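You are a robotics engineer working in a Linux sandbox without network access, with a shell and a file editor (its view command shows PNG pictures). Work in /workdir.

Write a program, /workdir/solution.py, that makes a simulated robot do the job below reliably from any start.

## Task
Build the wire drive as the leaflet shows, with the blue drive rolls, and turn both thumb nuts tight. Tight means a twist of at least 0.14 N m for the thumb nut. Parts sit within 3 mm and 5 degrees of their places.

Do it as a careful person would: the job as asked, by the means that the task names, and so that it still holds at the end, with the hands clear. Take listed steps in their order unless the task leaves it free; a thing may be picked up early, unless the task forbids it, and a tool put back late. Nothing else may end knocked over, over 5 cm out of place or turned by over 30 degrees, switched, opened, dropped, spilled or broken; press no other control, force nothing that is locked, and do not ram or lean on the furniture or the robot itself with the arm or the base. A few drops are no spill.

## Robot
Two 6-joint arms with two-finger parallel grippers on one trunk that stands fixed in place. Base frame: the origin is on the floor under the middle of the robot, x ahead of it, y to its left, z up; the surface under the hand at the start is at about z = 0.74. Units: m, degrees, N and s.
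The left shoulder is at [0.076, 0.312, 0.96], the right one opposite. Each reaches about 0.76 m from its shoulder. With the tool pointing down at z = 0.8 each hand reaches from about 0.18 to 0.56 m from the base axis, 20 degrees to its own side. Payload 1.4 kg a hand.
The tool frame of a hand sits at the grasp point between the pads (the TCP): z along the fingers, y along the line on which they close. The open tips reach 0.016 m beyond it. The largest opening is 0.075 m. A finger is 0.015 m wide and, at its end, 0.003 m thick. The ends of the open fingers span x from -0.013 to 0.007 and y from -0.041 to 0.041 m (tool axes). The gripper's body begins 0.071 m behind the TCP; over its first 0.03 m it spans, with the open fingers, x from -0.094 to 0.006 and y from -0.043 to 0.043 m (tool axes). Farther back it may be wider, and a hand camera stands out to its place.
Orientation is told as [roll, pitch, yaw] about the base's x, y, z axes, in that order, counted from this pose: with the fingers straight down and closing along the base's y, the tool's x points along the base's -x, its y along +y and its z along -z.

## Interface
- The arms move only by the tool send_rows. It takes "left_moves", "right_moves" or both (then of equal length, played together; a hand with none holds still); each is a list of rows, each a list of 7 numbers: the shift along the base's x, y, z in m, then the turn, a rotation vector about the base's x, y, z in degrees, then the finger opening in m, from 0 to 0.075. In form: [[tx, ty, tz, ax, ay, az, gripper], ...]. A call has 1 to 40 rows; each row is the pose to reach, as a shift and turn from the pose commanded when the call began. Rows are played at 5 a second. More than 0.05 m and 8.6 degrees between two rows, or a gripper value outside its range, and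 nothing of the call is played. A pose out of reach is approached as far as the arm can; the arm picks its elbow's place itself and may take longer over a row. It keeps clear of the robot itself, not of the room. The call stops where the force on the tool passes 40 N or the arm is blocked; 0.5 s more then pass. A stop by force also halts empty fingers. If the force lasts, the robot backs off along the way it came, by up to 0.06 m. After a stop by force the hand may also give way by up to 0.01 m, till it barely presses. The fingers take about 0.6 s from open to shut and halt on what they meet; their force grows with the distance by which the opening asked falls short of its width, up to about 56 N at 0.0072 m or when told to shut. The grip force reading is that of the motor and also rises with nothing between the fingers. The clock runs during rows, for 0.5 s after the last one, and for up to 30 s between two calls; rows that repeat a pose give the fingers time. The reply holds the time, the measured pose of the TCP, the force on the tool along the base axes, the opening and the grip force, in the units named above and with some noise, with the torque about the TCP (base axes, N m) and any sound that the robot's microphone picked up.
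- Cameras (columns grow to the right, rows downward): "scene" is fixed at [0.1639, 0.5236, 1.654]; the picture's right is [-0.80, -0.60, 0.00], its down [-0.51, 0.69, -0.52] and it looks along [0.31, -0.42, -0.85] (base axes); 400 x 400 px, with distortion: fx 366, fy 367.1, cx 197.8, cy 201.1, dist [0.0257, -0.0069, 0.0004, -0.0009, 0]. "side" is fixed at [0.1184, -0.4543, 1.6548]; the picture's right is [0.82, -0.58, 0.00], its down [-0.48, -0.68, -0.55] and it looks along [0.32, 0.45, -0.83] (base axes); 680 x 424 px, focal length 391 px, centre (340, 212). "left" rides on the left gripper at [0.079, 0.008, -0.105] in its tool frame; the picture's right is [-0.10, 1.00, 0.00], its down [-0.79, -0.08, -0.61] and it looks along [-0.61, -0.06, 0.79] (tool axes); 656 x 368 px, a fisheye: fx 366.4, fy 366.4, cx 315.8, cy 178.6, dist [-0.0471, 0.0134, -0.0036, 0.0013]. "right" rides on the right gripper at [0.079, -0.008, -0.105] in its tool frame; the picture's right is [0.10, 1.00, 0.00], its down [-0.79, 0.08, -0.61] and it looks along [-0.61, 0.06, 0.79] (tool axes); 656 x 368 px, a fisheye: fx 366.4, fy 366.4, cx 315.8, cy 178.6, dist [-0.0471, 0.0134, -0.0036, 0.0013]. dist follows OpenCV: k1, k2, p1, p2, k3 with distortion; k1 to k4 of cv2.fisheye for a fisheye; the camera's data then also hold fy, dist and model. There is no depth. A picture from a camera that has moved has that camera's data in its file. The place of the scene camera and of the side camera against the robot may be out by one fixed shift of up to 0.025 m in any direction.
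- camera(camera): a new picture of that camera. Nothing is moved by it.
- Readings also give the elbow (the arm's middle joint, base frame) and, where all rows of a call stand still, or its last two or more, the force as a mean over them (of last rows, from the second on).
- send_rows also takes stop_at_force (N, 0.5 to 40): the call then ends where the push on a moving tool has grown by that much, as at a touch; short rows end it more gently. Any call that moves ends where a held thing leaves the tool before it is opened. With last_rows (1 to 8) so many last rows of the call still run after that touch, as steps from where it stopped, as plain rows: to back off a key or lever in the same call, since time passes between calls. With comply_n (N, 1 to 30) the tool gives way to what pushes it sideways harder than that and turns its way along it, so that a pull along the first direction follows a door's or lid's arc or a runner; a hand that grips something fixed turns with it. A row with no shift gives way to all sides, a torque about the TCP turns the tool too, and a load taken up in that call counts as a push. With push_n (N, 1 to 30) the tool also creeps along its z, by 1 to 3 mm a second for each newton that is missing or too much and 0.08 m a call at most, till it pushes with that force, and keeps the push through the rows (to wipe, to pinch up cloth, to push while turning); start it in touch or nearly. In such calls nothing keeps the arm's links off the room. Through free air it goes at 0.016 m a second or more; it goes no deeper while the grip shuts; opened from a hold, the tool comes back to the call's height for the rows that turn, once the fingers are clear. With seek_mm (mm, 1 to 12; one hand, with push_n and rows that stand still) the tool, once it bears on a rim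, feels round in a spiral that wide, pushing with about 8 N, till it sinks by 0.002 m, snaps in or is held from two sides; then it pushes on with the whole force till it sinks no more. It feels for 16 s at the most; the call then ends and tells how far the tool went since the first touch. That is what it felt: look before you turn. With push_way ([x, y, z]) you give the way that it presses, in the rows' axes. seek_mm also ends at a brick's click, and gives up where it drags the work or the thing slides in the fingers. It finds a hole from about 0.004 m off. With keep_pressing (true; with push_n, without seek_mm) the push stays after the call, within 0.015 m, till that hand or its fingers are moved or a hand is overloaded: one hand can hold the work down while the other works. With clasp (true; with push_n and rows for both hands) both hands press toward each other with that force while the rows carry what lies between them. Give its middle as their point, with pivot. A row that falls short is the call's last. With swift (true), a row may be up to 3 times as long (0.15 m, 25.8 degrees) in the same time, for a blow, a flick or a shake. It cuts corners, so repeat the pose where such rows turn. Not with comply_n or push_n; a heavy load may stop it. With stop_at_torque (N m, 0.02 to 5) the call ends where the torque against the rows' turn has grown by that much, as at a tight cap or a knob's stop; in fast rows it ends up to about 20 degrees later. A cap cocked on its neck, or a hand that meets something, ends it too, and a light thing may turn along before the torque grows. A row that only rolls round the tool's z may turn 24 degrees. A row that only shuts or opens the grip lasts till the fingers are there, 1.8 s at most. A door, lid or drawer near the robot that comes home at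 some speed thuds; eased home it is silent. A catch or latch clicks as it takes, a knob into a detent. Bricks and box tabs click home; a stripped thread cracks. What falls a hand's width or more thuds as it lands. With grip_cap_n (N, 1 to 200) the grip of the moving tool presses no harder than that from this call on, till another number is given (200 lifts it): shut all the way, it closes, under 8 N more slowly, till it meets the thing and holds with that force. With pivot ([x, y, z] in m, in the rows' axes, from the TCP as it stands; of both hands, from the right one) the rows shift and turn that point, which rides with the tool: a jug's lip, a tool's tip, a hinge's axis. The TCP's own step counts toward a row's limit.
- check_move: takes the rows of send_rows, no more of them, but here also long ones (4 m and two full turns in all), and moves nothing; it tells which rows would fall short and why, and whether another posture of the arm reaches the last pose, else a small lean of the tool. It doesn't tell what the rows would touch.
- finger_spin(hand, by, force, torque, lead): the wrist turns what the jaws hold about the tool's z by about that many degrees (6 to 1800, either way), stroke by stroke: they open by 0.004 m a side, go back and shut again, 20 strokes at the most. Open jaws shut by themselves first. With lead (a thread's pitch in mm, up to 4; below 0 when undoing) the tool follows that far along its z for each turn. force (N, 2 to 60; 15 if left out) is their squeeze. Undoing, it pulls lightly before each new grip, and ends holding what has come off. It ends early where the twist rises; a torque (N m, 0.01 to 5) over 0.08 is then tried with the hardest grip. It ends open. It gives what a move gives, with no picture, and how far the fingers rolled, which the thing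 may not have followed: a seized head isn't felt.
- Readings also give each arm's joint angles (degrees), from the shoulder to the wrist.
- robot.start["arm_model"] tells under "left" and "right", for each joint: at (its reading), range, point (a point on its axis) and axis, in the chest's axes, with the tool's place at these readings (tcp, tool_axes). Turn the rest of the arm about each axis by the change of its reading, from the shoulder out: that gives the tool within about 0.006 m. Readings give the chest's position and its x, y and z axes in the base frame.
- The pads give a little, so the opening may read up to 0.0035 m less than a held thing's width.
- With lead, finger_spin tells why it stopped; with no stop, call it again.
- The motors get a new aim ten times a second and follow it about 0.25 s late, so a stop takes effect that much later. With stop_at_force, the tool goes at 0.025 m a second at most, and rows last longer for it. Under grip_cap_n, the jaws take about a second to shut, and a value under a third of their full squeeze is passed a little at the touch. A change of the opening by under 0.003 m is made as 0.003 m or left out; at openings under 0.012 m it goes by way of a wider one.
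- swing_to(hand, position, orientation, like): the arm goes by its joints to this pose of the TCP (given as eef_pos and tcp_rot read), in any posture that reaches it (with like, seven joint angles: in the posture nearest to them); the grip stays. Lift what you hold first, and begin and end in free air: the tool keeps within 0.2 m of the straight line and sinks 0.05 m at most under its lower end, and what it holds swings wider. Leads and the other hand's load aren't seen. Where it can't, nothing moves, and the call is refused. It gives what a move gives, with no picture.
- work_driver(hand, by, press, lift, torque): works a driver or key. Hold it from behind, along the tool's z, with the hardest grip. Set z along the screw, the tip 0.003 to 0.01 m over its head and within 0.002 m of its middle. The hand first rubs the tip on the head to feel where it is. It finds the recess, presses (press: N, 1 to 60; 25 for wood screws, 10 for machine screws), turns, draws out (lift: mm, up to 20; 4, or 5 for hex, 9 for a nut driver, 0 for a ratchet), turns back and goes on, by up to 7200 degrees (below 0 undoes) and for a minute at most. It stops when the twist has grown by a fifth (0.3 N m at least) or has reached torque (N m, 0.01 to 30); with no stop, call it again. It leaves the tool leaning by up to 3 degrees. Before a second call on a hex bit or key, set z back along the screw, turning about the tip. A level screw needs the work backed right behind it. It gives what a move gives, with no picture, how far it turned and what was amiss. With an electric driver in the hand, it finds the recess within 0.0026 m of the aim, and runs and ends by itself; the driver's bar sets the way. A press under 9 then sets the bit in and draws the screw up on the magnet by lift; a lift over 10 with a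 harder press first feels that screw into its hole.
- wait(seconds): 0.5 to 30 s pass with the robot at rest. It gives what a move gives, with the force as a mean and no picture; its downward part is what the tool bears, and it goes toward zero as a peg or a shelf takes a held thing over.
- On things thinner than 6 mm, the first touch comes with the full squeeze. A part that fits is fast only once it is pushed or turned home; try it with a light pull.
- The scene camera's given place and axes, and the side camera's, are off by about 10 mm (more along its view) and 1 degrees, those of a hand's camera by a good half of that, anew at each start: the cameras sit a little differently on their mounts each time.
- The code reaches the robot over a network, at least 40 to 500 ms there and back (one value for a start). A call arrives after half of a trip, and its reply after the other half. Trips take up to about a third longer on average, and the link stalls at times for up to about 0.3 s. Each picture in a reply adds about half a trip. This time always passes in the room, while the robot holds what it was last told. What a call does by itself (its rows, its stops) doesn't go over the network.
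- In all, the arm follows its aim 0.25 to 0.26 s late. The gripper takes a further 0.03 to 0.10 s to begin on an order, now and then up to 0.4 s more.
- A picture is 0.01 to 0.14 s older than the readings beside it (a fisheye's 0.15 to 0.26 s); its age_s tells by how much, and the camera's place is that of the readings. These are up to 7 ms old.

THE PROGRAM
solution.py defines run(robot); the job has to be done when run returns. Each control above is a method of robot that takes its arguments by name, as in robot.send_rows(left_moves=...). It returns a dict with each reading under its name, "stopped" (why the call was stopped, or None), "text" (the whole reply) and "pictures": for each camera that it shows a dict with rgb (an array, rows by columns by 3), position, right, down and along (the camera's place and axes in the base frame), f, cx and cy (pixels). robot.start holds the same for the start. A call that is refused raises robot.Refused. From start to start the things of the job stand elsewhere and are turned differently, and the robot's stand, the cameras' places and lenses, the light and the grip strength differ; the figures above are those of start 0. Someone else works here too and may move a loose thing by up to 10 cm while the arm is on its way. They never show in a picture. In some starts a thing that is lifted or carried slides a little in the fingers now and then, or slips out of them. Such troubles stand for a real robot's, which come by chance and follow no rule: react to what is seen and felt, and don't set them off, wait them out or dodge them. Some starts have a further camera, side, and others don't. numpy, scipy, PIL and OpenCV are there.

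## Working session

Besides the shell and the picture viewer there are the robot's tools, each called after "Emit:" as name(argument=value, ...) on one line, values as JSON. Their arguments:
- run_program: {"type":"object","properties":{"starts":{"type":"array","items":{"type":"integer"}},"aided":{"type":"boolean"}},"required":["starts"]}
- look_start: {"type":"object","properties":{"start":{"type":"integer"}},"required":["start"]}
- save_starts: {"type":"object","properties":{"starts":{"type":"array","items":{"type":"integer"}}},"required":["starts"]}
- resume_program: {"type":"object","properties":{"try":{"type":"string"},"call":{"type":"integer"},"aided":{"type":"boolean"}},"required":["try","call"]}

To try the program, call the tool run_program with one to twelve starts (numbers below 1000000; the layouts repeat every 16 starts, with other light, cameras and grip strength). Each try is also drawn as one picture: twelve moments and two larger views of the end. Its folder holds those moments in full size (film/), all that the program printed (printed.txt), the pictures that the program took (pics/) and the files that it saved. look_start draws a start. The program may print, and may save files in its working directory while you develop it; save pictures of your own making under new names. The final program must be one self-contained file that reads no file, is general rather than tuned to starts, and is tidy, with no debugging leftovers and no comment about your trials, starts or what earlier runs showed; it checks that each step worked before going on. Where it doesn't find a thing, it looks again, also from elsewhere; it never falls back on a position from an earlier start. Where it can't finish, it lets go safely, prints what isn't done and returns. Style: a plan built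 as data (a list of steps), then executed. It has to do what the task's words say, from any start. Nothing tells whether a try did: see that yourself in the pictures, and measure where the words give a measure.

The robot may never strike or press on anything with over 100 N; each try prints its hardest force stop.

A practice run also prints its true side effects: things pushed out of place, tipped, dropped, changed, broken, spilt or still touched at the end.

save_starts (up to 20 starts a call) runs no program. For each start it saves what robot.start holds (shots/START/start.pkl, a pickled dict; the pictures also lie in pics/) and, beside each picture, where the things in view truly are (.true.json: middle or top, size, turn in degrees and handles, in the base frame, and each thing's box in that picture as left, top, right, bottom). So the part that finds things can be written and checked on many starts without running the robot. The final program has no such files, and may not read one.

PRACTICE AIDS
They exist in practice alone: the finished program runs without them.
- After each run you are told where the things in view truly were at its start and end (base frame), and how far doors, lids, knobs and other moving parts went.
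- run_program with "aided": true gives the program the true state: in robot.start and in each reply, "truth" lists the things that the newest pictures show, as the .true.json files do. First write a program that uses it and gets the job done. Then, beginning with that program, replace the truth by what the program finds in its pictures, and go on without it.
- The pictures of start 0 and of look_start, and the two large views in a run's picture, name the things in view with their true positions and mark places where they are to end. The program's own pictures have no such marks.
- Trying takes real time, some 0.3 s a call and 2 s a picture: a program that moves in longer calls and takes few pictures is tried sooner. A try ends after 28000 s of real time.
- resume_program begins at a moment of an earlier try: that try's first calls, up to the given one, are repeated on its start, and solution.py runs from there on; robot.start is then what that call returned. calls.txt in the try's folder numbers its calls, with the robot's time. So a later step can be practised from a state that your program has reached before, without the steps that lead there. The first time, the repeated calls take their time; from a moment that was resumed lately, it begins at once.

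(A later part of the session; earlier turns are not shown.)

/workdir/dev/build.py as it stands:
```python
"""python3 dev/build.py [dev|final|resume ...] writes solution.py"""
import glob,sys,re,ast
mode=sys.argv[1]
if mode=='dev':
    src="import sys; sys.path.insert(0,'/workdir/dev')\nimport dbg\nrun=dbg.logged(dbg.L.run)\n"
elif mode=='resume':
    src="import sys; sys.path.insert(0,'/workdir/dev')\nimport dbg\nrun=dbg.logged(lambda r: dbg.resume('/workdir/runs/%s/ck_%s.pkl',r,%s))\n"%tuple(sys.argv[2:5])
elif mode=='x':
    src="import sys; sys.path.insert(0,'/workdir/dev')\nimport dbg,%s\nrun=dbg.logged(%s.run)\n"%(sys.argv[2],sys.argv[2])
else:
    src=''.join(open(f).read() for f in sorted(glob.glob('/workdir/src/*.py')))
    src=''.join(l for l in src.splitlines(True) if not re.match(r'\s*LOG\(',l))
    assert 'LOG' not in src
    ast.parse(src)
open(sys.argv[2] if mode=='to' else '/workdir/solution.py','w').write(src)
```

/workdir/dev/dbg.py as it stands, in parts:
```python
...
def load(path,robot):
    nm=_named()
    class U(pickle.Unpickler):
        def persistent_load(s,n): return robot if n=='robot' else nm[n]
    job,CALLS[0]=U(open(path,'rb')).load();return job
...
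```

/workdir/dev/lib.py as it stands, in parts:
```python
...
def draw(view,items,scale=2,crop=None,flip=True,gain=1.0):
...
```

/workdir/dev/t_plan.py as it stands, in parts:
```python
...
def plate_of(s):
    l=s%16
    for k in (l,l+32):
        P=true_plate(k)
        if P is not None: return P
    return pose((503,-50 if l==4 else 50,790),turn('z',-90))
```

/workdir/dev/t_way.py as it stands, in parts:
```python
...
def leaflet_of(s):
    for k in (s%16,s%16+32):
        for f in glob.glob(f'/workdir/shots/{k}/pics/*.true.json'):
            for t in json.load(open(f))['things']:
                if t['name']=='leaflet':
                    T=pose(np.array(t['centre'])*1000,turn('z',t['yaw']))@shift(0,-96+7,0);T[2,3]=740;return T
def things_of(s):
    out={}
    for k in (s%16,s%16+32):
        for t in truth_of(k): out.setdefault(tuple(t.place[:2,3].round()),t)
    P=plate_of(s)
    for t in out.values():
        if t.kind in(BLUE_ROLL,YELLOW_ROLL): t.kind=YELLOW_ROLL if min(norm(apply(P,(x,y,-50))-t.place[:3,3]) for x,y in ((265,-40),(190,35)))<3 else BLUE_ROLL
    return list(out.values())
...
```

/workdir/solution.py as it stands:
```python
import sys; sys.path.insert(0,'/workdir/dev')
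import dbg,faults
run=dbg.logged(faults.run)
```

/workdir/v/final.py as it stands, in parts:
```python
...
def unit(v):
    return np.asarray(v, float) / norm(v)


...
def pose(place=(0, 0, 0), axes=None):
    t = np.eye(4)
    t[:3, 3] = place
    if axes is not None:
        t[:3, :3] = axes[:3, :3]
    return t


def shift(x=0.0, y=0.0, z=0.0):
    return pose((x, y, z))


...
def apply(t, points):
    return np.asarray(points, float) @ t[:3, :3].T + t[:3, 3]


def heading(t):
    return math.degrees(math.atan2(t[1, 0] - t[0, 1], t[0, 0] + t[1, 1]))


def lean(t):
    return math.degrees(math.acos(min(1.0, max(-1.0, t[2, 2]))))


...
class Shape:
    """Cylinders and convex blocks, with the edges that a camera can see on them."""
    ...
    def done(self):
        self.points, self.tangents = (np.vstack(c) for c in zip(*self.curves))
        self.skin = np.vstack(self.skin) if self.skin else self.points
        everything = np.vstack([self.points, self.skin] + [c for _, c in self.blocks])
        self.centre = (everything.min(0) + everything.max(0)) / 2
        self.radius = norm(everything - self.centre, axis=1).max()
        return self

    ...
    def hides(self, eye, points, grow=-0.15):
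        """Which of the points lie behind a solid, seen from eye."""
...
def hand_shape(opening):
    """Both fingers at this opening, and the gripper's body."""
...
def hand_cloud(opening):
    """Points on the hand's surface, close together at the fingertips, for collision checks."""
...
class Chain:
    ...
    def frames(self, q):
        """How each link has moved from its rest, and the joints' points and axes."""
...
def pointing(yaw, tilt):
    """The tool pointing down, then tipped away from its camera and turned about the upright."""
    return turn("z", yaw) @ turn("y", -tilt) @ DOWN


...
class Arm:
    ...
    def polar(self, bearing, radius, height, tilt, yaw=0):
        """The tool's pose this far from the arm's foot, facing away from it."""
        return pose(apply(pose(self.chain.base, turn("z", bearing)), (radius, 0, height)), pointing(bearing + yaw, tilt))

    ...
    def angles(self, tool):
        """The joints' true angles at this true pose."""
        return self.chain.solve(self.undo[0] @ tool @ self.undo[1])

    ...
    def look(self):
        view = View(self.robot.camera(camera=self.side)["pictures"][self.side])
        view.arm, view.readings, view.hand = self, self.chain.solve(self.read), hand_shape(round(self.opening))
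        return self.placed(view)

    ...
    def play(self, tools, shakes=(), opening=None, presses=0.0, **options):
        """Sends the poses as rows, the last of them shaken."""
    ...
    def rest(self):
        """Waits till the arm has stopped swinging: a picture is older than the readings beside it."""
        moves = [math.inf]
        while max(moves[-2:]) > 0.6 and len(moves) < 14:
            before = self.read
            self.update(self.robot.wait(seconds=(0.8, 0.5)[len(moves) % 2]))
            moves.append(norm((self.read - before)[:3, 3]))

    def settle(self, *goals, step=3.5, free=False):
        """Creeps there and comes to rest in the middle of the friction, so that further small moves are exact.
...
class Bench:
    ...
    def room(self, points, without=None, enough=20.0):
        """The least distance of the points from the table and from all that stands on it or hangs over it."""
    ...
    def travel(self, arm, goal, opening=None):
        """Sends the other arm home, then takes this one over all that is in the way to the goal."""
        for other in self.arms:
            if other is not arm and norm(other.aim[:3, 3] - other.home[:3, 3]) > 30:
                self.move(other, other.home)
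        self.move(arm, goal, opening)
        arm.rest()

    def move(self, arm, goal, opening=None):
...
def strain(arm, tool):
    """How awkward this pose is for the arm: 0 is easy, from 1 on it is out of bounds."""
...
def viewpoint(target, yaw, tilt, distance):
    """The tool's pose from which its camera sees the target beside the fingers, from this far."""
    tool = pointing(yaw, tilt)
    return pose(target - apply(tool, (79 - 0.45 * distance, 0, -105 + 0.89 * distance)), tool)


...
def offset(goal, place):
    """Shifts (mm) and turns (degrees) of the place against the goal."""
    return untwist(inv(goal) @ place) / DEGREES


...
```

View /workdir/runs/050_start135/film.png

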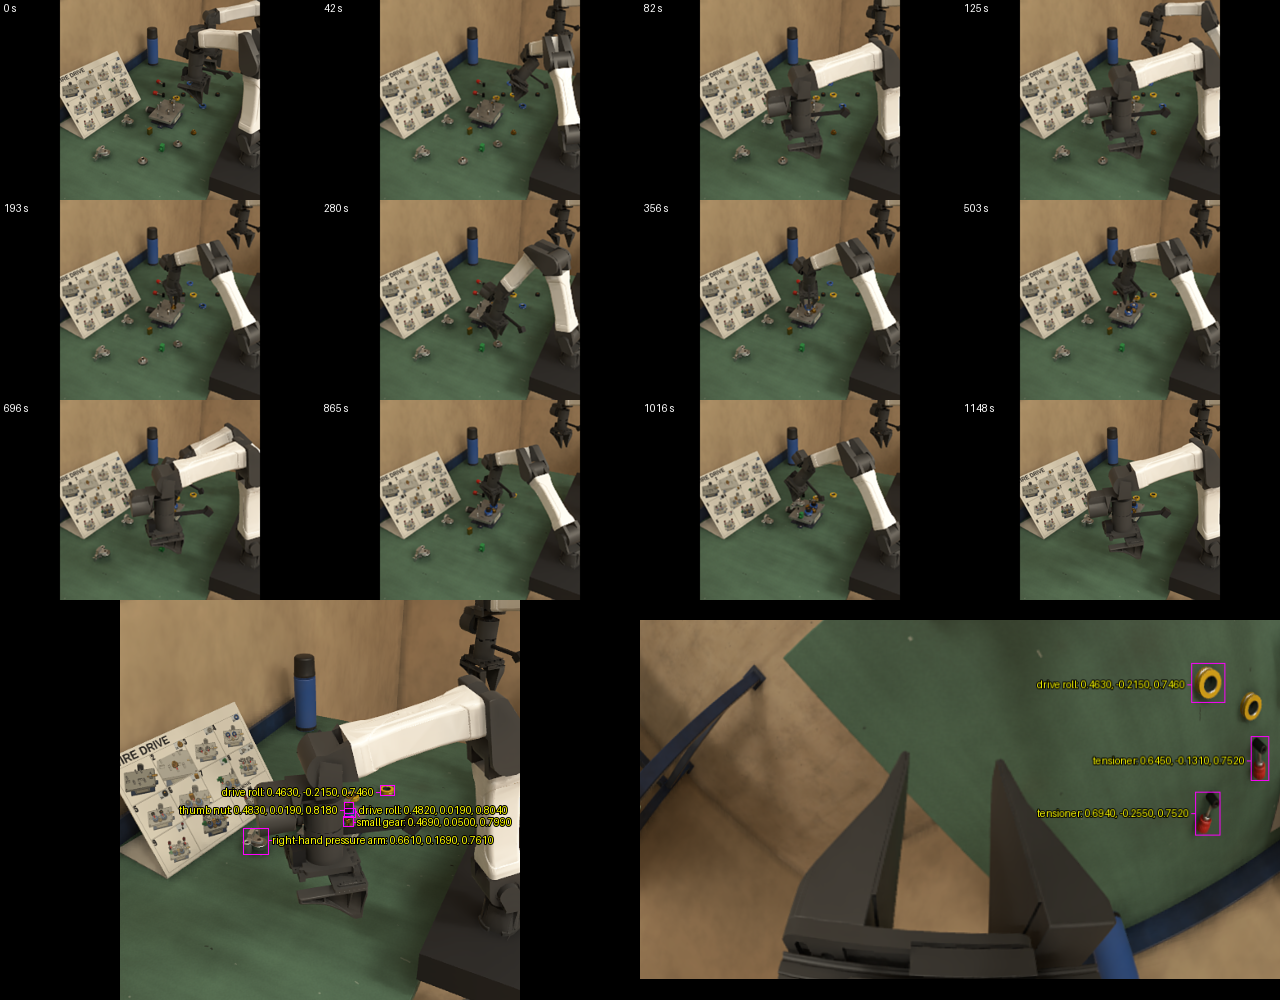

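```bash
cd /workdir; sed -n 1,110p src/c_parts.py; cat src/b_shape.py | sed -n 1,126p | grep -n "def \|\"\"\"" ; grep -h WAY runs/050_*/out.txt | awk '{for(i=1;i<=NF;i++) if($i=="tilt") c=$(i-1); if(c>5) print}' | cut -d' ' -f3-
```

```text
# ---------------------------------------------------------------- the wire drive
# The plate's frame: x along the wire from inlet to outlet, y towards the motor, z up from its top face.
# A part's frame has its origin in its foot, under its bore where it has one, and lies like the plate's when fitted.

TABLE = -50.0
STUD_TOP = 28.1
SMALL_PIN = (0.0, -33.5)
STUDS = ((-31.0, -20.2), (31.0, -20.2))
ARM_PINS = ((-14.0, 46.2), (14.0, 46.2))
SIDE_PINS = ((-69.9, 19.2), (69.9, 19.2))
MIDDLE_POCKET, INLET_POCKET = (0.0, 0.0), (-68.9, 0.0)


def plate_shape():
    s = Shape(2.0)
    s.box((-87.9, 87.9), (-57.9, 61.9), (-11.4, 0))
    s.cylinder((*SMALL_PIN, 0), 3.9, 14.5)
    for side, stud, arm_pin, side_pin in zip((-1, 1), STUDS, ARM_PINS, SIDE_PINS):
        s.ring((side * 79.9, -49.7, 0), 3.85)
        s.cylinder((*stud, 0), 4.95, 20)
        s.cylinder((*stud, 20), 3.65, 8.1, rims=(1,))
        s.cylinder((*arm_pin, 0), 3.9, 28.9)
        s.cylinder((*side_pin, 0), 2.9, 21)
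    for (x, y), (a, b) in ((MIDDLE_POCKET, (12.4, 7.35)), (INLET_POCKET, (10.3, 8.35))):
        s.loop(np.c_[rectangle((x - a, x + a), (y - b, y + b)), np.zeros(4)])
    s.box((60.1, 77.4), (-7.45, 7.45), (0, 21.8))
    s.cylinder((77.4, 0, 14.4), 5.25, 32.1, "x")
    s.cylinder((48, 0, 14.4), 2.1, 12.1, "x")
    s.cylinder((0, 43, -28.8), 16.4, 78.2, "y", rims=(1,))
    s.box((-36.8, 36.8), (-47.6, 43), (-44.7, -11.4), rims=(), sides=False)
    s.box((-69.9, 69.9), (-57.5, 60), (TABLE, -44.7), rims=(1,), sides=False)
    s.box((-98, 98), (-11, 11), (TABLE, -42), rims=(), sides=False)
    return s.done()


def gear_shape(teeth, tip, root, hub, bore, height):
    s = Shape(0.9)
    a = (np.arange(teeth)[:, None] + (-0.39, -0.12, 0.12, 0.39)).ravel() * 2 * math.pi / teeth
    r = np.tile((root, tip, tip, root), teeth)
    s.loop(np.c_[r * np.cos(a), r * np.sin(a), np.full(len(a), 8.3)])
    s.cylinder((0, 0, 0), root + 0.5, 8.2, rims=(), sides=False)
    s.cylinder((0, 0, 8.3), hub, height - 8.3, rims=(1,))
    s.ring((0, 0, height), bore)
    return s.done()


def roll_shape():
    s = Shape(1.2)
    s.cylinder((0, 0, 0.3), 19.95, 11.3)
    s.ring((0, 0, 11.6), 11.35)
    for z in (4.85, 7.15):
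        s.ring((0, 0, z), 19.95)
    return s.done()


def nut_shape():
    s = Shape(0.9)
    s.cylinder((0, 0, 0.3), 13.1, 14.5)
    s.ring((0, 0, 14.8), 4.5)
    return s.done()


def middle_guide_shape():
    s = Shape(1.2)
    s.box((-11.85, 11.85), (-6.87, 6.87), (0.2, 33.8))
    return s.done()


def inlet_guide_shape():
    s = Shape(1.2)
    s.box((-9.78, 9.78), (-7.72, 7.72), (0.1, 33.9))
    s.cylinder((9.78, 0, 20.8), 1.7, 10.9, "x", rims=(1,))
    s.cylinder((-22, 0, 20.8), 4.5, 12.2, "x", rims=(1,), sides=False)
    s.cylinder((-22, 0, 20.8), 7.25, 3, "x", rims=(0,), sides=False)
    return s.done()


def arm_shape(side):
    """A pressure arm whose fork points to that side."""
    s = Shape(1.2)
    flip = np.array([side, 1])
    cheek = np.array([(10.2, 5.4), (6.6, -25.9), (9.4, -34.1), (14.6, -36.7), (22.4, -36.0), (42.2, -3.4), (42.2, 5.4)])
    s.cylinder((0, 0, 0), 10.6, 27.4, rims=(1,))
    s.ring((0, 0, 27.4), 4.2)
    s.prism(rectangle((15.9, 39.6), (-8.1, 3.7)) * flip, 27.9, 42)
    s.cylinder((side * 16.7, -26, 8.2), 20, 11)
    s.ring((side * 16.7, -26, 27.9), 4.9)
    s.prism(cheek * flip, 22.5, 27.9, rims=(1,), sides=False)
    s.prism(cheek * flip, 0, 4.7, rims=(), sides=False)
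    for z in (4.7, 22.5):
        s.line((*cheek[4] * flip, z), (*cheek[5] * flip, z))
    s.prism(rectangle((10.2, 42.2), (-4.5, 5.4)) * flip, 0, 22.5, rims=(), sides=False)
    s.prism(rectangle((42.2, 66), (-4.5, 5.6)) * flip, 0, 7.4)
    for prong in ((42.2, 51.9), (60.2, 66)):
        s.prism(rectangle(prong, (-4.5, 5.6)) * flip, 7.4, 21.3, rims=(1,))
    return s.done()


def tensioner_shape():
    s = Shape(1.2)
    s.cylinder((0, 0, 0.3), 8.1, 23.3)
    s.ring((0, 0, 23.6), 3.35)
    s.cylinder((0, 7, 12), 2.2, 28, "y", rims=())
    s.cylinder((0, 35, 12), 6.3, 5.5, "y")
    s.cylinder((0, 40.5, 12), 11.55, 22.8, "y")
    return s.done()


9:    """Cylinders and convex blocks, with the edges that a camera can see on them."""
11:    def __init__(self, step=1.5):
16:    def line(self, a, b):
22:    def loop(self, corners):
26:    def ring(self, centre, radius, axis="z"):
33:    def cylinder(self, foot, radius, length, axis="z", rims=(0, 1), sides=True):
45:    def block(self, corners):
50:    def prism(self, outline, low, high, rims=(0, 1), sides=True):
61:    def box(self, xs, ys, zs, **options):
64:    def done(self):
72:    def edges(self, eye):
73:        """Points and tangents of the fixed edges and of the barrels' outlines as seen from eye."""
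85:    def hides(self, eye, points, grow=-0.15):
86:        """Which of the points lie behind a solid, seen from eye."""
113:    def distance(self, points):
114:        """About how far each point lies outside the solids (below 0 inside)."""
125:def rectangle(xs, ys):
WAY inlet guide [490. 300.] left 6.19 tilt -8 closing 180 20.0 
WAY inlet guide [443. 284.] left 5.17 tilt -8 closing 180 20.0 
WAY right blue roll [559. -53.] right 5.24 tilt 40 closing 90 2.0 
WAY inlet guide [458. 276.] left 5.11 tilt 0 closing 0 25.0 
WAY right tensioner [607. -17.] right 5.12 tilt 48 closing 180 15.7 RELAY [397. -83.] lean 0>0
WAY left tensioner [ 612. -251.] right 5.27 tilt 28 closing 90 15.7 
WAY right pressure arm [672. 197.] left 9.33 tilt 40 closing 90 33.5 
WAY right pressure arm [672. 197.] left 11.34 tilt 40 closing 90 33.5 
WAY right tensioner [563. -48.] right 8.11 tilt 48 closing 180 15.7 RELAY [ 562. -235.] lean 0>0
WAY right tensioner [ 735. -217.] right 8.13 tilt 56 closing 105 15.7 RELAY [320.  11.] lean 0>0
WAY inlet guide [484. 318.] left 5.09 tilt -8 closing 180 20.0 
```

```bash
cd /workdir/dev; python3 - <<'E'
from t_way import *
from collections import defaultdict
D=defaultdict(list)
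for s in range(16):
    P=plate_of(s);T=things_of(s)
    for k in KINDS:
        ts=[t for t in T if t.kind is k]
        def mid(t):
            sk=k.shape.skin;c=(sk.min(0)+sk.max(0))/2
            if k is TENSIONER: c=np.array([0,29.2,12])
            return apply(inv(P)@t.place,c)[:2]
        ms=sorted((mid(t) for t in ts),key=lambda m:abs(m[0]))
        for i,m in enumerate(ms): D[k.name,i].append(m)
    l=leaflet_of(s)
    if l is not None: print(s,'leaflet',(inv(P)@l)[:3,3],heading(inv(P)@l))
for k,v in D.items():
    v=np.array(v);print(k,len(v),'x',v[:,0].min().round(),v[:,0].max().round(),'y',v[:,1].min().round(),v[:,1].max().round(), np.round(v.T).astype(int).tolist())
E
grep -h STOCK ../runs/050_*/out.txt ../runs/046_*/out.txt | cut -c1-140; grep -h -A12 "has been moved" ../runs/0[45]*/out.txt | grep -E "found|moved" | head -40
```

```text
8 leaflet [-78.2  172.99 -50.  ] -2.0000000000000004
('small gear', 0) 16 x -209.0 -50.0 y -164.0 76.0 [[-209, -60, -128, -160, -170, -110, -168, -57, -161, -78, -179, -128, -105, -50, -64, -171], [-11, -150, -59, 15, -73, -162, 57, -164, -80, -146, -19, 38, 76, -155, -137, 4]]
('large gear', 0) 16 x -250.0 -108.0 y -163.0 -10.0 [[-195, -112, -250, -115, -108, -232, -134, -165, -151, -224, -141, -112, -237, -216, -114, -237], [-121, -10, -132, -141, -163, -16, -90, -130, -145, -95, -133, -116, -100, -111, -36, -92]]
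('large gear', 1) 16 x -370.0 -221.0 y -170.0 -9.0 [[-277, -221, -320, -231, -306, -370, -280, -324, -285, -360, -340, -332, -318, -355, -267, -326], [-115, -170, -88, -65, -76, -9, -137, -41, -20, -66, -9, -68, -53, -18, -138, -22]]
('blue drive roll', 0) 16 x 67.0 207.0 y -127.0 54.0 [[114, 105, 203, 207, 188, 184, 86, 178, 112, 191, 198, 67, 95, 132, 197, 73], [-121, 54, -52, -102, -95, -39, -116, -127, -102, -36, -38, -103, -93, -110, -83, -112]]
('blue drive roll', 1) 16 x 263.0 388.0 y -98.0 91.0 [[334, 365, 371, 345, 352, 386, 355, 388, 334, 263, 366, 335, 353, 353, 335, 380], [42, 28, 91, 39, 41, 49, 60, 30, 88, -98, 16, 51, 37, 46, 39, 55]]
('yellow drive roll', 0) 16 x 190.0 265.0 y -40.0 35.0 [[265, 265, 190, 265, 265, 190, 265, 190, 190, 190, 265, 190, 190, 190, 190, 265], [-40, -40, 35, -40, -40, 35, -40, 35, 35, 35, -40, 35, 35, 35, 35, -40]]
('thumb nut', 0) 16 x 141.0 281.0 y -146.0 171.0 [[146, 208, 230, 239, 281, 189, 215, 244, 158, 176, 141, 253, 269, 188, 261, 143], [-51, -38, 119, 37, -146, 139, -102, 14, -31, 171, -21, -89, 13, 118, 19, 137]]
('thumb nut', 1) 16 x 212.0 383.0 y -166.0 123.0 [[340, 343, 383, 271, 300, 313, 292, 330, 325, 333, 212, 278, 305, 299, 318, 353], [-95, -45, -73, -114, 123, -110, 21, -166, -87, -132, -141, 19, 100, -165, -43, -52]]
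('middle guide', 0) 16 x -188.0 -95.0 y -87.0 93.0 [[-126, -170, -186, -122, -117, -147, -188, -150, -123, -157, -134, -123, -124, -95, -165, -101], [-44, 26, 44, -52, -42, 8, 3, 22, 44, 69, 3, 93, -19, -87, 68, -84]]
('inlet guide', 0) 16 x -290.0 -109.0 y -101.0 65.0 [[-232, -186, -230, -290, -252, -116, -131, -227, -173, -144, -245, -183, -246, -254, -269, -109], [-61, -13, -43, 11, 22, 65, 3, -83, -22, -85, -83, -101, -14, -25, -20, -7]]
('left pressure arm', 0) 16 x -374.0 -209.0 y 40.0 188.0 [[-353, -338, -324, -364, -371, -369, -359, -374, -320, -367, -322, -371, -209, -334, -347, -358], [99, 40, 44, 149, 48, 87, 138, 127, 58, 76, 156, 40, 188, 87, 48, 83]]
('right pressure arm', 0) 16 x -246.0 -92.0 y 84.0 167.0 [[-114, -202, -92, -222, -181, -235, -105, -119, -203, -246, -151, -204, -206, -187, -172, -143], [96, 96, 122, 167, 84, 102, 134, 158, 99, 136, 160, 113, 96, 103, 152, 85]]
('tensioner', 0) 16 x 75.0 203.0 y -1.0 253.0 [[165, 177, 106, 75, 203, 115, 116, 181, 129, 113, 90, 93, 141, 115, 118, 190], [142, 119, 122, 132, 253, 70, 46, 142, 67, 64, 87, 94, -1, 70, 116, 163]]
('tensioner', 1) 16 x 171.0 338.0 y 46.0 251.0 [[257, 277, 248, 281, 205, 265, 260, 305, 213, 338, 216, 313, 171, 267, 305, 323], [145, 141, 186, 133, 135, 177, 126, 191, 154, 46, 132, 135, 111, 251, 122, 161]]
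('yellow drive roll', 1) 9 x 265.0 265.0 y -40.0 -40.0 [[265, 265, 265, 265, 265, 265, 265, 265, 265], [-40, -40, -40, -40, -40, -40, -40, -40, -40]]
[77 165s] STOCK 19 views; plate [501.97  53.4  790.31] -89.89 leaflet [689.9  -43.5  740.06] -88.90 bare 142 lost [] res [0.67 0.52 0.46 0.1
[74 159s] STOCK 18 views; plate [504.84  52.6  790.12] -89.70 leaflet [729.34  98.58 739.83] -92.80 bare 139 lost [] res [0.62 0.65 0.63 0.2
[87 198s] STOCK 21 views; plate [505.32  51.06 791.27] -89.99 leaflet [695.6  155.76 741.76] -98.72 bare 145 lost [] res [0.67 0.66 0.42 0.2
[78 160s] STOCK 19 views; plate [502.7   47.67 790.46] -89.58 leaflet [755.94  25.47 740.47] -90.51 bare 163 lost [] res [0.58 0.59 0.53 0.1
[70 149s] STOCK 17 views; plate [503.06  49.35 789.87] -89.97 leaflet [712.31 -19.62 740.27] -90.94 bare 153 lost [] res [0.89 0.63 0.7  0.1
[79 139s] STOCK 19 views; plate [505.73 -49.58 790.64] -90.09 leaflet [726.52  -7.67 741.02] -77.20 bare 151 lost [] res [0.73 0.59 0.47 0.1
[78 142s] STOCK 19 views; plate [504.36  51.43 790.65] -89.33 leaflet [717.5   25.98 740.69] -94.52 bare 151 lost [] res [0.63 0.6  0.5  0.1
[82 149s] STOCK 20 views; plate [504.08  48.   790.44] -90.02 leaflet [754.33 163.22 740.06] -99.08 bare 161 lost [] res [0.6  0.55 0.78 0.1
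[70 139s] STOCK 17 views; plate [ 391.56 -322.53  789.98] -135.03 leaflet [ 569.84 -387.59  740.52] -137.79 bare 118 lost [] res [0.9  0.32 
[75 141s] STOCK 18 views; plate [502.76  48.3  790.56] -89.70 leaflet [740.   142.03 740.41] -85.74 bare 159 lost [] res [0.69 0.5  0.4  0.1
[74 150s] STOCK 18 views; plate [502.13  48.17 789.73] -89.79 leaflet [765.77  38.82 740.1 ] -86.21 bare 163 lost [] res [0.67 0.42 0.56 0.1
[77 165s] STOCK 19 views; plate [503.96  49.43 790.76] -89.72 leaflet [727.41  78.75 740.87] -94.09 bare 149 lost [] res [0.7  0.5  0.5  0.1
[78 150s] STOCK 19 views; plate [500.07  51.8  789.64] -89.72 leaflet [725.94 112.27 739.47] -87.66 bare 151 lost [] res [0.67 0.68 0.43 0.1
[78 163s] STOCK 19 views; plate [492.12  45.56 790.85] -90.29 leaflet [730.64 138.   740.93] -86.74 bare 159 lost [] res [0.66 0.45 0.48 0.1
[78 158s] STOCK 19 views; plate [499.09  48.16 790.53] -89.93 leaflet [730.4  -17.42 739.92] -78.32 bare 155 lost [] res [0.86 0.71 0.49 0.1
[78 156s] STOCK 19 views; plate [485.81  51.67 790.92] -90.40 leaflet [673.98 -46.92 741.31] -89.31 bare 142 lost [] res [0.7  0.73 0.66 0.1
[81 151s] STOCK 20 views; plate [484.24  46.85 791.49] -90.68 leaflet [710.75  72.1  741.28] -94.81 bare 122 lost [] res [0.77 0.58 0.49 0.1
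[80 156s] STOCK 19 views; plate [498.9   51.17 790.57] -89.96 leaflet [689.48 194.58 740.01] -100.96 bare 148 lost [] res [0.76 0.62 0.45 0.
[78 178s] STOCK 19 views; plate [505.09  54.62 790.52] -89.44 leaflet [728.3  101.06 740.79] -91.98 bare 151 lost [] res [0.44 0.37 0.37 0.1
[78 144s] STOCK 19 views; plate [498.35  53.86 790.58] -89.60 leaflet [691.44 161.2  740.23] -98.65 bare 145 lost [] res [0.73 0.46 0.42 0.1
[81 141s] STOCK 20 views; plate [497.93  46.01 790.67] -90.40 leaflet [754.36  19.76 740.61] -90.96 bare 163 lost [] res [0.53 0.49 0.38 0.1
[75 139s] STOCK 18 views; plate [504.83  44.22 790.04] -90.53 leaflet [717.58 -27.43 739.87] -91.72 bare 153 lost [] res [0.76 0.81 0.46 0.1
[70 142s] STOCK 17 views; plate [ 385.32 -323.4   789.8 ] -135.48 leaflet [ 563.74 -389.99  739.87] -138.34 bare 117 lost [] res [0.93 0.39 
[77 133s] STOCK 19 views; plate [511.69  52.2  790.32] -89.95 leaflet [777.13  42.12 740.28] -86.35 bare 163 lost [] res [0.73 0.7  0.44 0.1
TROUBLE something has been moved
TROUBLE something has been moved
fit left pressure arm: something has been moved
[436 1037s] found left pressure arm 0.55 [542.29 369.6  737.46] -50.17 0.42
fit right blue roll: something has been moved
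[188 489s] found blue drive roll 0.58 [ 500.05 -264.31  740.94] -0.02 0.44
fit left tensioner: something has been moved
[608 1383s] found tensioner 0.26 [ 656.54 -160.84  738.96] -46.64 0.37
[622 1408s] found tensioner 0.29 [ 655.5  -160.94  740.2 ] -46.73 0.22
start right thumb nut: something has been moved
[300 827s] found thumb nut 0.65 [ 551.81 -208.78  741.14] -0.00 0.01
fit left large gear: something has been moved
[112 252s] found large gear 0.44 [ 337.05 -166.48  739.14] 2.08 0.27
fit right pressure arm: something has been moved
[481 1214s] found right pressure arm 0.43 [664.68 314.71 737.17] -113.10 0.28
```

```bash
cd /workdir/dev; grep -E "DONE 0 " ../runs/050_start128/out.txt; cat > x_cam.py <<'E'
from dbg import *
def setup(J):
    B=J.bench;arm=B.arms[0];out=[]
    for tilt in (60,75,90):
        opts=[]
        for b in range(20,80,5):
            for r in range(400,620,20):
                t=arm.polar(b,r,B.table+100,tilt);c=hand_cloud(40);lo=apply(t,c)[:,2].min();t=shift(z=B.table-lo)@t
                cam=apply(t,(79,0,-105));d=norm((B.bare-cam)[:,:2],axis=1).min()
                opts.append((max(strain(arm,shift(z=z)@t) for z in (-25,20))+(B.room(apply(shift(z=15)@t,c))<19)*5+d/400,b,r,t))
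        o=min(opts,key=lambda o:o[0]);print(tilt,o[:3],o[3][:3,3]);out.append(o[3])
    return out
def run(robot):
    J=load('/workdir/runs/050_start128/ck_0.pkl',robot);B=J.bench;arm=B.arms[0]
    for t in setup(J):
        B.travel(arm,shift(z=25)@t,opening=40);arm.settle(shift(z=14)@t,free=True);arm.settle(shift(z=12)@t,free=True)
        for z in range(9,-31,-3):
            g=shift(z=z)@t;arm.play([g]*7,(1.3,-1.3,1.0,-0.8,0.5,0,0))
            print('tilt %.0f aim %d got %.1f'%(180-lean(t),z,(arm.tool-t)[2,3]),offset(g,arm.tool),arm.reply['left_contact_force'])
        arm.go(shift(z=40)@t)
    # the right hand's camera, seen by the left
    R=B.arms[1];B.move(arm,arm.home);k=0
    for yaw,tilt in ((0,0),(70,0),(-70,0),(0,60)):
        g=pose((400,-20,B.table+170),pointing(42+yaw,tilt));print('strain',strain(R,g));B.move(R,g,40);R.rest();cam=apply(R.tool,(79,0,-105))
        v=min((viewpoint(cam,a,t,d) for a in range(-90,0,5) for t in range(30,70,5) for d in (270,)),key=lambda v:strain(arm,v)+abs(180-lean(v)-55)/100);print(strain(arm,v),v[:3,3])
        arm.go(v,opening=75);arm.rest();view=arm.look();view.covers=[]
        pickle.dump((view.rgb,view.frame,R.tool,R.mount),open('cam%d.pkl'%k,'wb'))
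        box=Shape(1.0);box.box((63,95),(-24,24),(-121,-89));box=box.done()
        cv2.imwrite('cam%d.png'%k,draw(view,[(box,R.tool),(hand_shape(40),R.tool)],2));k+=1
        arm.go(arm.home)
if __name__=='__main__':
    J=load('/workdir/runs/050_start128/ck_0.pkl',None);setup(J);B=J.bench;arm,R=B.arms
    for yaw,tilt in ((0,0),(70,0),(-70,0),(0,60)):
        g=pose((400,-20,B.table+170),pointing(42+yaw,tilt));cam=apply(g,(79,0,-105))
        v=min((viewpoint(cam,a,t,d) for a in range(-90,0,5) for t in range(30,70,5) for d in (270,)),key=lambda v:strain(arm,v)+abs(180-lean(v)-55)/100)
        a=apply(g,hand_cloud(40));b=apply(v,hand_cloud(75));print(strain(R,g),strain(arm,v),v[:3,3],180-lean(v),norm(a[:,None]-b[None],axis=2).min())
E
python3 x_cam.py
```

```text
[99 235s] DONE 0 fit small gear real 427 cpu 38
60 (np.float64(0.15562240296291058), 20, 460) [492.26 457.33 777.89]
75 (np.float64(0.24456339589001364), 20, 560) [586.23 491.53 808.85]
90 (np.float64(1.02194992425347), 20, 600) [623.82 505.21 835.12]
1.0270137166218416 0.0 [ 341.29   62.35 1057.91] 54.999999999999986 24.854730871989446
0.6065405456539045 0.0 [ 429.59   41.96 1057.91] 54.999999999999986 1.007009076459442
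0.6758923598397794 0.007721461727117666 [ 192.35   29.15 1045.96] 59.999999999999986 99.53358079314442
0.0 0.0 [303.07  27.93 936.99] 54.999999999999986 8.552061755897496
```

```bash
cd /workdir/dev; python3 - <<'E'
s=open('x_cam.py').read()
s=s.replace('(60,75,90)','(58,70,82)')
i=s.index("    for yaw,tilt in ((0,0),(70,0),(-70,0),(0,60)):");j=s.index("        arm.go(v,opening=75)")
s=s[:i]+"""    for g,v in pairs(B):
        B.move(R,g,40);R.rest()
"""+s[j:s.index("if __name__")]+'''def links(arm,t):
    p=arm.chain.frames(arm.angles(t))[1];p=np.vstack([p,t[:3,3]])
    return np.vstack([np.linspace(a,b,12) for a,b in zip(p[1:],p[2:])])
def pairs(B):
    arm,R=B.arms;out=[]
    for yaw,tilt in ((-20,0),(-75,0),(-120,0),(-75,35)):
        g=pose((400,-90,B.table+110),pointing(35+yaw,tilt));cam=apply(g,(79,0,-105));a=apply(g,hand_cloud(40))[::3];la=links(R,g);o=[]
        for v in (viewpoint(cam,y,t,d) for y in range(-100,0,10) for t in range(20,70,10) for d in (230,260,290)):
            if strain(arm,v)<0.6:
                b=apply(v,hand_cloud(75))[::3];lb=links(arm,v)
                d=min(norm(a[:,None]-b[None],axis=2).min(),norm(la[:,None]-b[None],axis=2).min()-40,norm(la[:,None]-lb[None],axis=2).min()-80)
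                eye=(v@arm.mount)[:3,3]
                if d>45 and not hand_shape(40).hides(apply(inv(g),eye),np.array([[79,0,-105.]]),8)[0]: o.append((norm(eye-cam)-(180-lean(v)),d,v,unit(apply(inv(g),eye)-(79,0,-105))))
        c,d,v,w=min(o,key=lambda o:o[0]);print(strain(R,g),c,d,v[:3,3],180-lean(v),w);out.append((g,v))
    return out
if __name__=='__main__':
    J=load('/workdir/runs/050_start128/ck_0.pkl',None);setup(J);pairs(J.bench)
'''
open('x_cam.py','w').write(s)
E
python3 x_cam.py; cd ..; python3 dev/build.py x x_cam
```

```text
58 (np.float64(0.15547395985089882), 20, 460) [492.26 457.33 773.52]
70 (np.float64(0.20749877656016966), 20, 520) [548.64 477.85 798.95]
82 (np.float64(0.3679097143903389), 20, 600) [623.82 505.21 821.81]
0.0 163.81357791336 47.9614320698931 [306.57 -13.35 983.75] 59.999999999999986 [-0.11  0.99 -0.06]
0.0 163.81357791336 73.35706828677763 [356.6   57.88 983.75] 59.999999999999986 [ 0.48  0.87 -0.06]
0.8362813162181687 163.81357791336 72.81031387217539 [410.24  85.79 983.75] 59.999999999999986 [ 0.96  0.28 -0.06]
0.0 163.81357791336 58.894133041231854 [321.41  87.4  919.45] 59.999999999999986 [ 0.36  0.87 -0.33]
```

Emit:
resume_program(try="050_start128", call=99, aided=false)

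```text
start 128: the program ran to its end; ended at 486 s after 93 calls; force stops 0; side effects: none; picture: runs/051_start128/film.png
truly, at the start (base frame, m): small gear middle [0.492, 0.259, 0.749], turned -71.0 degrees; large gear middle [0.382, 0.245, 0.75], turned -94.0 degrees; drive roll middle [0.382, -0.064, 0.746], turned -88.0 degrees; left-hand pressure arm middle [0.602, 0.403, 0.761], turned -100.0 degrees; tensioner middle [0.645, -0.115, 0.752], turned -62.0 degrees; large gear middle [0.388, 0.327, 0.75], turned -85.0 degrees; drive roll middle [0.545, -0.284, 0.746], turned -97.0 degrees; right-hand pressure arm middle [0.599, 0.164, 0.761], turned -109.0 degrees; tensioner middle [0.648, -0.207, 0.752], turned -124.0 degrees; middle wire guide middle [0.459, 0.176, 0.757], turned -99.0 degrees; inlet guide middle [0.442, 0.282, 0.757], turned -114.0 degrees; thumb nut middle [0.452, -0.096, 0.747], turned -64.0 degrees; thumb nut middle [0.408, -0.29, 0.747], turned -110.0 degrees; drive roll middle [0.463, -0.215, 0.746], turned -90.0 degrees; drive roll middle [0.538, -0.14, 0.746], turned -90.0 degrees
truly, at the end (base frame, m): small gear middle [0.469, 0.05, 0.799], turned -73.0 degrees; large gear middle [0.382, 0.245, 0.75], turned -94.0 degrees; drive roll middle [0.382, -0.064, 0.746], turned -88.0 degrees; left-hand pressure arm middle [0.602, 0.403, 0.761], turned -100.0 degrees; tensioner middle [0.645, -0.115, 0.752], turned -62.0 degrees; large gear middle [0.388, 0.327, 0.75], turned -85.0 degrees; drive roll middle [0.545, -0.284, 0.746], turned -97.0 degrees; right-hand pressure arm middle [0.599, 0.164, 0.761], turned -109.0 degrees; tensioner middle [0.648, -0.207, 0.752], turned -124.0 degrees; middle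 wire guide middle [0.459, 0.176, 0.757], turned -99.0 degrees; inlet guide middle [0.442, 0.282, 0.757], turned -114.0 degrees; thumb nut middle [0.452, -0.096, 0.747], turned -64.0 degrees; thumb nut middle [0.408, -0.29, 0.747], turned -110.0 degrees; drive roll middle [0.463, -0.215, 0.746], turned -90.0 degrees; drive roll middle [0.538, -0.14, 0.746], turned -90.0 degrees
```

```bash
cd /workdir/runs/051_start128; cat out.txt | cut -c1-150; python3 -c "
import cv2,numpy as np
ims=[cv2.imread('cam%d.png'%k) for k in range(4)]
ims=[np.clip((i/255.)**0.6*255,0,255).astype('uint8')[100:660,400:1100] for i in ims]
cv2.imwrite('/workdir/v/a.png',np.vstack([np.hstack(ims[:2]),np.hstack(ims[2:])]))"
```

```text
58 (np.float64(0.15547395985089882), 20, 460) [492.26 457.33 773.52]
70 (np.float64(0.20749877656016966), 20, 520) [548.64 477.85 798.95]
82 (np.float64(0.3679097143903389), 20, 600) [623.82 505.21 821.81]
[103 248s] settled left [ 0.06 -0.27  0.07  0.08  0.29  0.1 ] [ 0.01  0.   -0.27  0.07  0.    0.05] 118.81
[104 252s] settled left [ 0.04  0.01  0.16 -0.48 -0.09 -0.02] [ 0.03 -0.09 -0.24  0.1   0.1   0.08] 118.68
tilt 58 aim 9 got 11.6 [-2.89  0.2  -0.26 -0.11 -0.29 -0.04] [-0.4, -0.5, 0.6]
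tilt 58 aim 6 got 9.6 [-3.6  -0.45 -0.99  0.06 -0.28  0.06] [-0.3, 0.2, 0.2]
tilt 58 aim 3 got 6.9 [-4.75 -0.34  0.19  0.09 -0.58 -0.04] [-0.5, 0.2, 0.0]
tilt 58 aim 0 got 4.6 [-5.02 -0.64 -0.72  0.1  -0.38 -0.09] [-0.1, 0.1, 0.5]
tilt 58 aim -3 got 0.2 [-3.69 -0.38 -0.18 -0.08 -0.48 -0.15] [0.5, 0.3, 0.0]
tilt 58 aim -6 got -3.1 [-3.03 -0.53 -0.68 -0.08 -0.18 -0.15] [-0.7, -0.5, 0.3]
tilt 58 aim -9 got -6.6 [-2.28 -0.11 -0.91 -0.08 -0.18 -0.15] [-0.7, -0.3, 0.8]
tilt 58 aim -12 got -9.6 [-2.52 -0.31 -0.5  -0.02  0.03  0.01] [-1.1, -0.4, -0.3]
tilt 58 aim -15 got -10.7 [-3.93 -0.8  -1.84  0.08  0.03  0.01] [-2.0, -0.4, 4.3]
tilt 58 aim -18 got -11.0 [-6.29  0.2  -3.13 -0.01  0.03 -0.05] [-3.1, -1.0, 8.9]
tilt 58 aim -21 got -11.4 [-8.55 -0.15 -4.44 -0.02  0.13  0.01] [-4.4, -2.0, 13.8]
tilt 58 aim -24 got -12.3 [-10.44  -0.85  -5.38   0.07   0.53   0.06] [-4.7, -1.8, 17.3]
tilt 58 aim -27 got -12.3 [-12.96   0.53  -6.99  -0.02   0.44   0.  ] [-5.6, -2.4, 19.9]
tilt 58 aim -30 got -13.0 [-14.95  -0.24  -8.17  -0.03   0.64   0.06] [-7.0, -3.1, 24.5]
[123 297s] settled left [-0.04  0.03  0.09  0.17 -0.06 -0.15] [ 0.04 -0.09 -0.18 -0.07  0.07  0.08] 110.35
[124 300s] settled left [-0.09  0.03  0.22 -0.16 -0.12 -0.14] [ 0.03 -0.08 -0.15 -0.01  0.05  0.03] 110.16
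tilt 70 aim 9 got 13.6 [-4.71 -0.41 -0.59  0.09 -0.49 -0.15] [-0.8, 0.0, 1.1]
tilt 70 aim 6 got 8.8 [-2.78 -1.09 -0.68  0.19  0.01 -0.12] [-0.9, 0.2, 0.1]
tilt 70 aim 3 got 8.1 [-5.33 -0.96 -0.26  0.09 -0.48 -0.15] [0.7, 0.4, -0.3]
tilt 70 aim 0 got 4.2 [-4.34  0.31 -0.31 -0.02 -0.47 -0.05] [0.1, -1.0, 2.0]
tilt 70 aim -3 got 0.1 [-2.93 -0.54 -1.02  0.07 -0.17  0.02] [0.3, 0.4, 0.4]
tilt 70 aim -6 got -3.4 [-2.42 -0.74 -0.91  0.09 -0.08 -0.12] [0.5, -0.7, 0.2]
tilt 70 aim -9 got -3.6 [-5.19 -0.93 -1.45 -0.   -0.28 -0.15] [-1.8, -0.8, 3.8]
tilt 70 aim -12 got -3.0 [-8.91 -0.4  -1.95 -0.04 -0.67  0.02] [-2.5, -1.6, 6.5]
tilt 70 aim -15 got -3.1 [-11.64  -0.71  -2.95   0.05  -0.66   0.06] [-4.7, -1.9, 11.3]
tilt 70 aim -18 got -3.4 [-14.19   0.01  -3.82  -0.04  -0.56   0.02] [-5.5, -2.8, 11.2]
tilt 70 aim -21 got -4.3 [-16.3   -0.76  -4.19   0.06  -0.36   0.05] [-7.4, -2.8, 15.1]
tilt 70 aim -24 got -4.6 [-18.74  -1.39  -5.1    0.05  -0.26   0.09] [-10.4, -3.9, 20.5]
tilt 70 aim -27 got -5.3 [-21.03  -0.38  -5.53  -0.14  -0.16   0.05] [-9.6, -3.6, 24.3]
tilt 70 aim -30 got -5.4 [-23.76  -0.92  -6.51  -0.05  -0.16   0.08] [-14.0, -5.9, 28.8]
[143 345s] settled left [-0.04  0.19 -0.17 -0.16 -0.    0.07] [-0.   -0.07 -0.07 -0.06  0.01 -0.02] 92.72
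[144 348s] settled left [-0.02 -0.02  0.1  -0.42 -0.08 -0.04] [-0.02 -0.   -0.13 -0.12  0.01  0.  ] 92.34
tilt 82 aim 9 got 12.5 [-3.68  1.    0.96 -0.02 -0.37 -0.21] [0.5, 0.3, 0.4]
tilt 82 aim 6 got 10.3 [-4.44 -0.11  0.63  0.06 -0.45  0.03] [-0.4, -0.1, 0.5]
tilt 82 aim 3 got 6.4 [-3.51  0.28  0.48 -0.03 -0.25 -0.05] [0.1, -0.4, 0.0]
tilt 82 aim 0 got 4.3 [-4.36 -0.19  0.16  0.06 -0.55 -0.01] [0.1, -0.2, 1.1]
tilt 82 aim -3 got 2.9 [-5.92 -0.92 -0.14  0.07 -0.65 -0.07] [0.3, -0.9, 1.6]
tilt 82 aim -6 got 3.3 [-9.34 -0.6  -0.08  0.05 -0.94  0.09] [-1.6, -0.5, 2.4]
tilt 82 aim -9 got 5.0 [-14.25   0.22   1.    -0.04  -1.65  -0.07] [-2.3, -0.5, 1.8]
tilt 82 aim -12 got 5.4 [-17.9   -0.82   2.12   0.05  -1.94   0.05] [-1.8, -0.2, 3.4]
tilt 82 aim -15 got 6.4 [-21.88  -0.14   2.01   0.04  -2.44   0.07] [-2.4, -1.5, 6.3]
tilt 82 aim -18 got 7.3 [-25.89  -0.48   2.04   0.03  -2.93   0.19] [-2.7, -1.7, 6.9]
tilt 82 aim -21 got 7.7 [-29.37   0.13   2.73  -0.07  -3.23   0.12] [-5.9, -2.3, 8.1]
tilt 82 aim -24 got 8.6 [-33.51  -0.74   3.95   0.04  -3.74  -0.02] [-5.8, -2.8, 10.1]
tilt 82 aim -27 got 9.8 [-37.79  -0.83   4.68   0.02  -4.33   0.08] [-5.6, -1.4, 11.1]
tilt 82 aim -30 got 11.0 [-41.96   0.08   3.65   0.02  -4.93   0.09] [-6.3, -1.8, 12.0]
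0.0 163.81357791336 47.9614320698931 [306.57 -13.35 983.75] 59.999999999999986 [-0.11  0.99 -0.06]
0.0 163.81357791336 73.35706828677763 [356.6   57.88 983.75] 59.999999999999986 [ 0.48  0.87 -0.06]
0.8362813162181687 163.81357791336 72.81031387217539 [410.24  85.79 983.75] 59.999999999999986 [ 0.96  0.28 -0.06]
0.0 163.81357791336 58.894133041231854 [321.41  87.4  919.45] 59.999999999999986 [ 0.36  0.87 -0.33]
```

View /workdir/v/a.png

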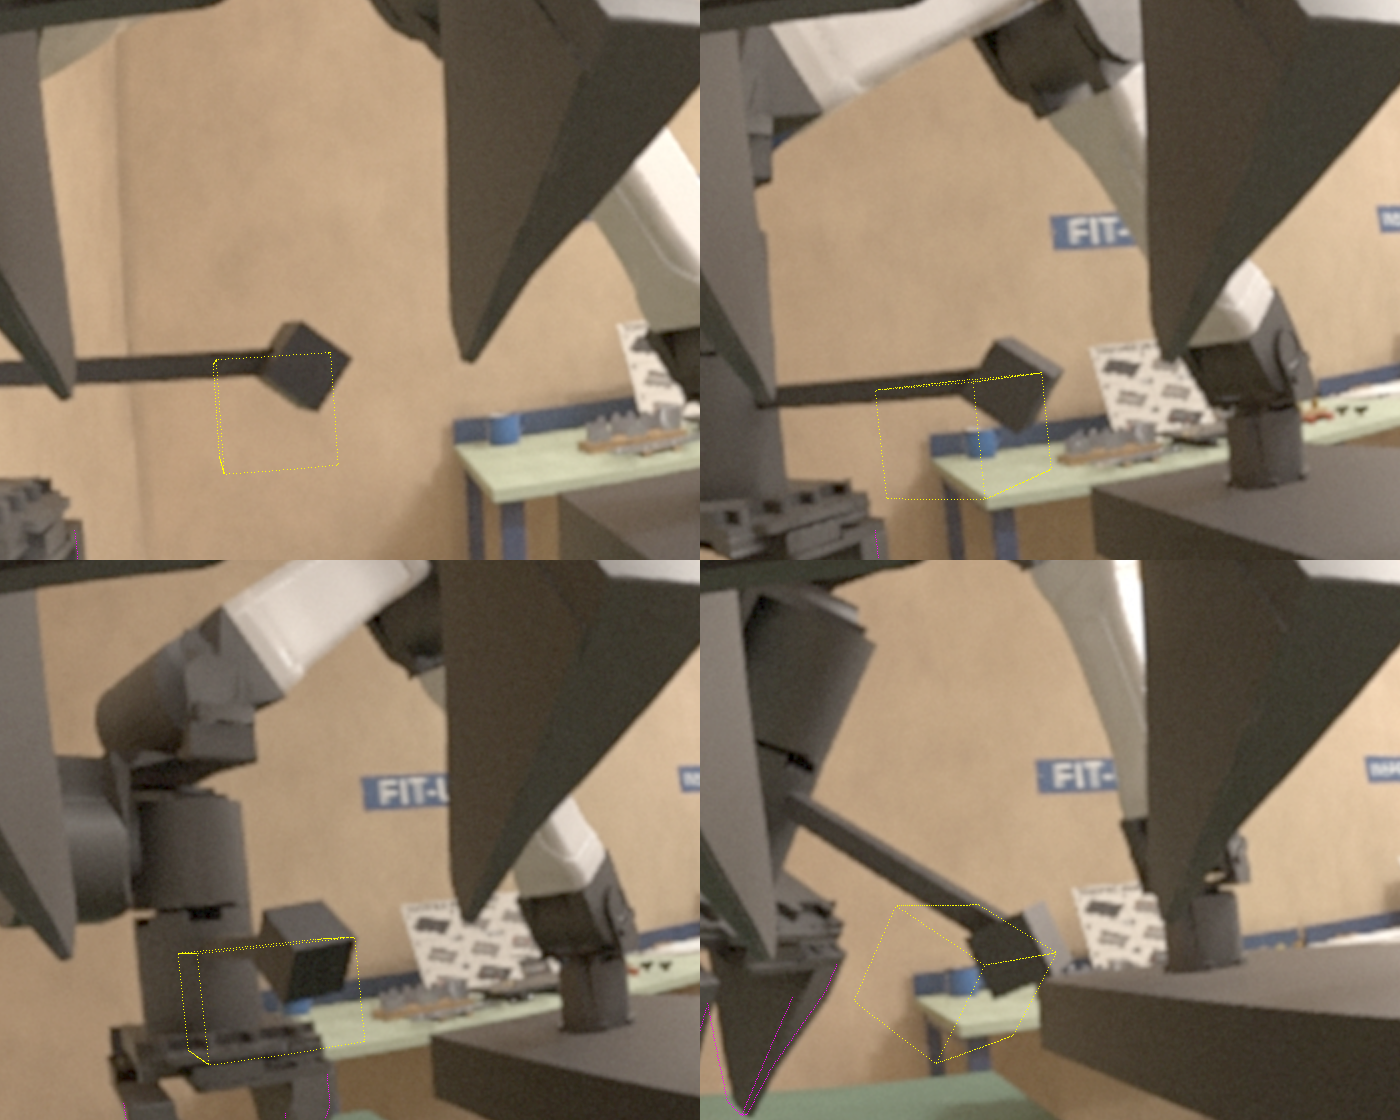

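```bash
cd /workdir/dev; grep -n "hand_cloud" ../src/*.py | cut -c1-200
```

```text
../src/c_hand.py:33:def hand_cloud(opening):
../src/h_bench.py:93:        cloud, load = hand_cloud(round(max(arm.opening, opening or 0))), arm.load
../src/i_grips.py:31:    return [grip for grip in grips if all(kind.shape.distance(apply(grip.tool, hand_cloud(round(grip.width + gap)))).min() > 0.9
../src/i_grips.py:56:    cloud = hand_cloud(round(opening))
../src/i_grips.py:139:        cloud, pads = hand_cloud(round(grip.width + gap)), itertools.product((-2, 2, 6), (1 - grip.width / 2, grip.width / 2 - 1), (7, 11, 15))
../src/i_grips.py:160:        if apply(end @ grip.tool, hand_cloud(round(grip.width + gap)))[:, 2].min() > 4:
../src/j_scout.py:112:            if strain(arm, tool) < 0.85 and self.bench.room(apply(tool, hand_cloud(75))) > 15:
../src/l_job.py:80:        (lowest, highest), cloud = thing.kind.levels(planned), hand_cloud(round(grip.width + gap))
```

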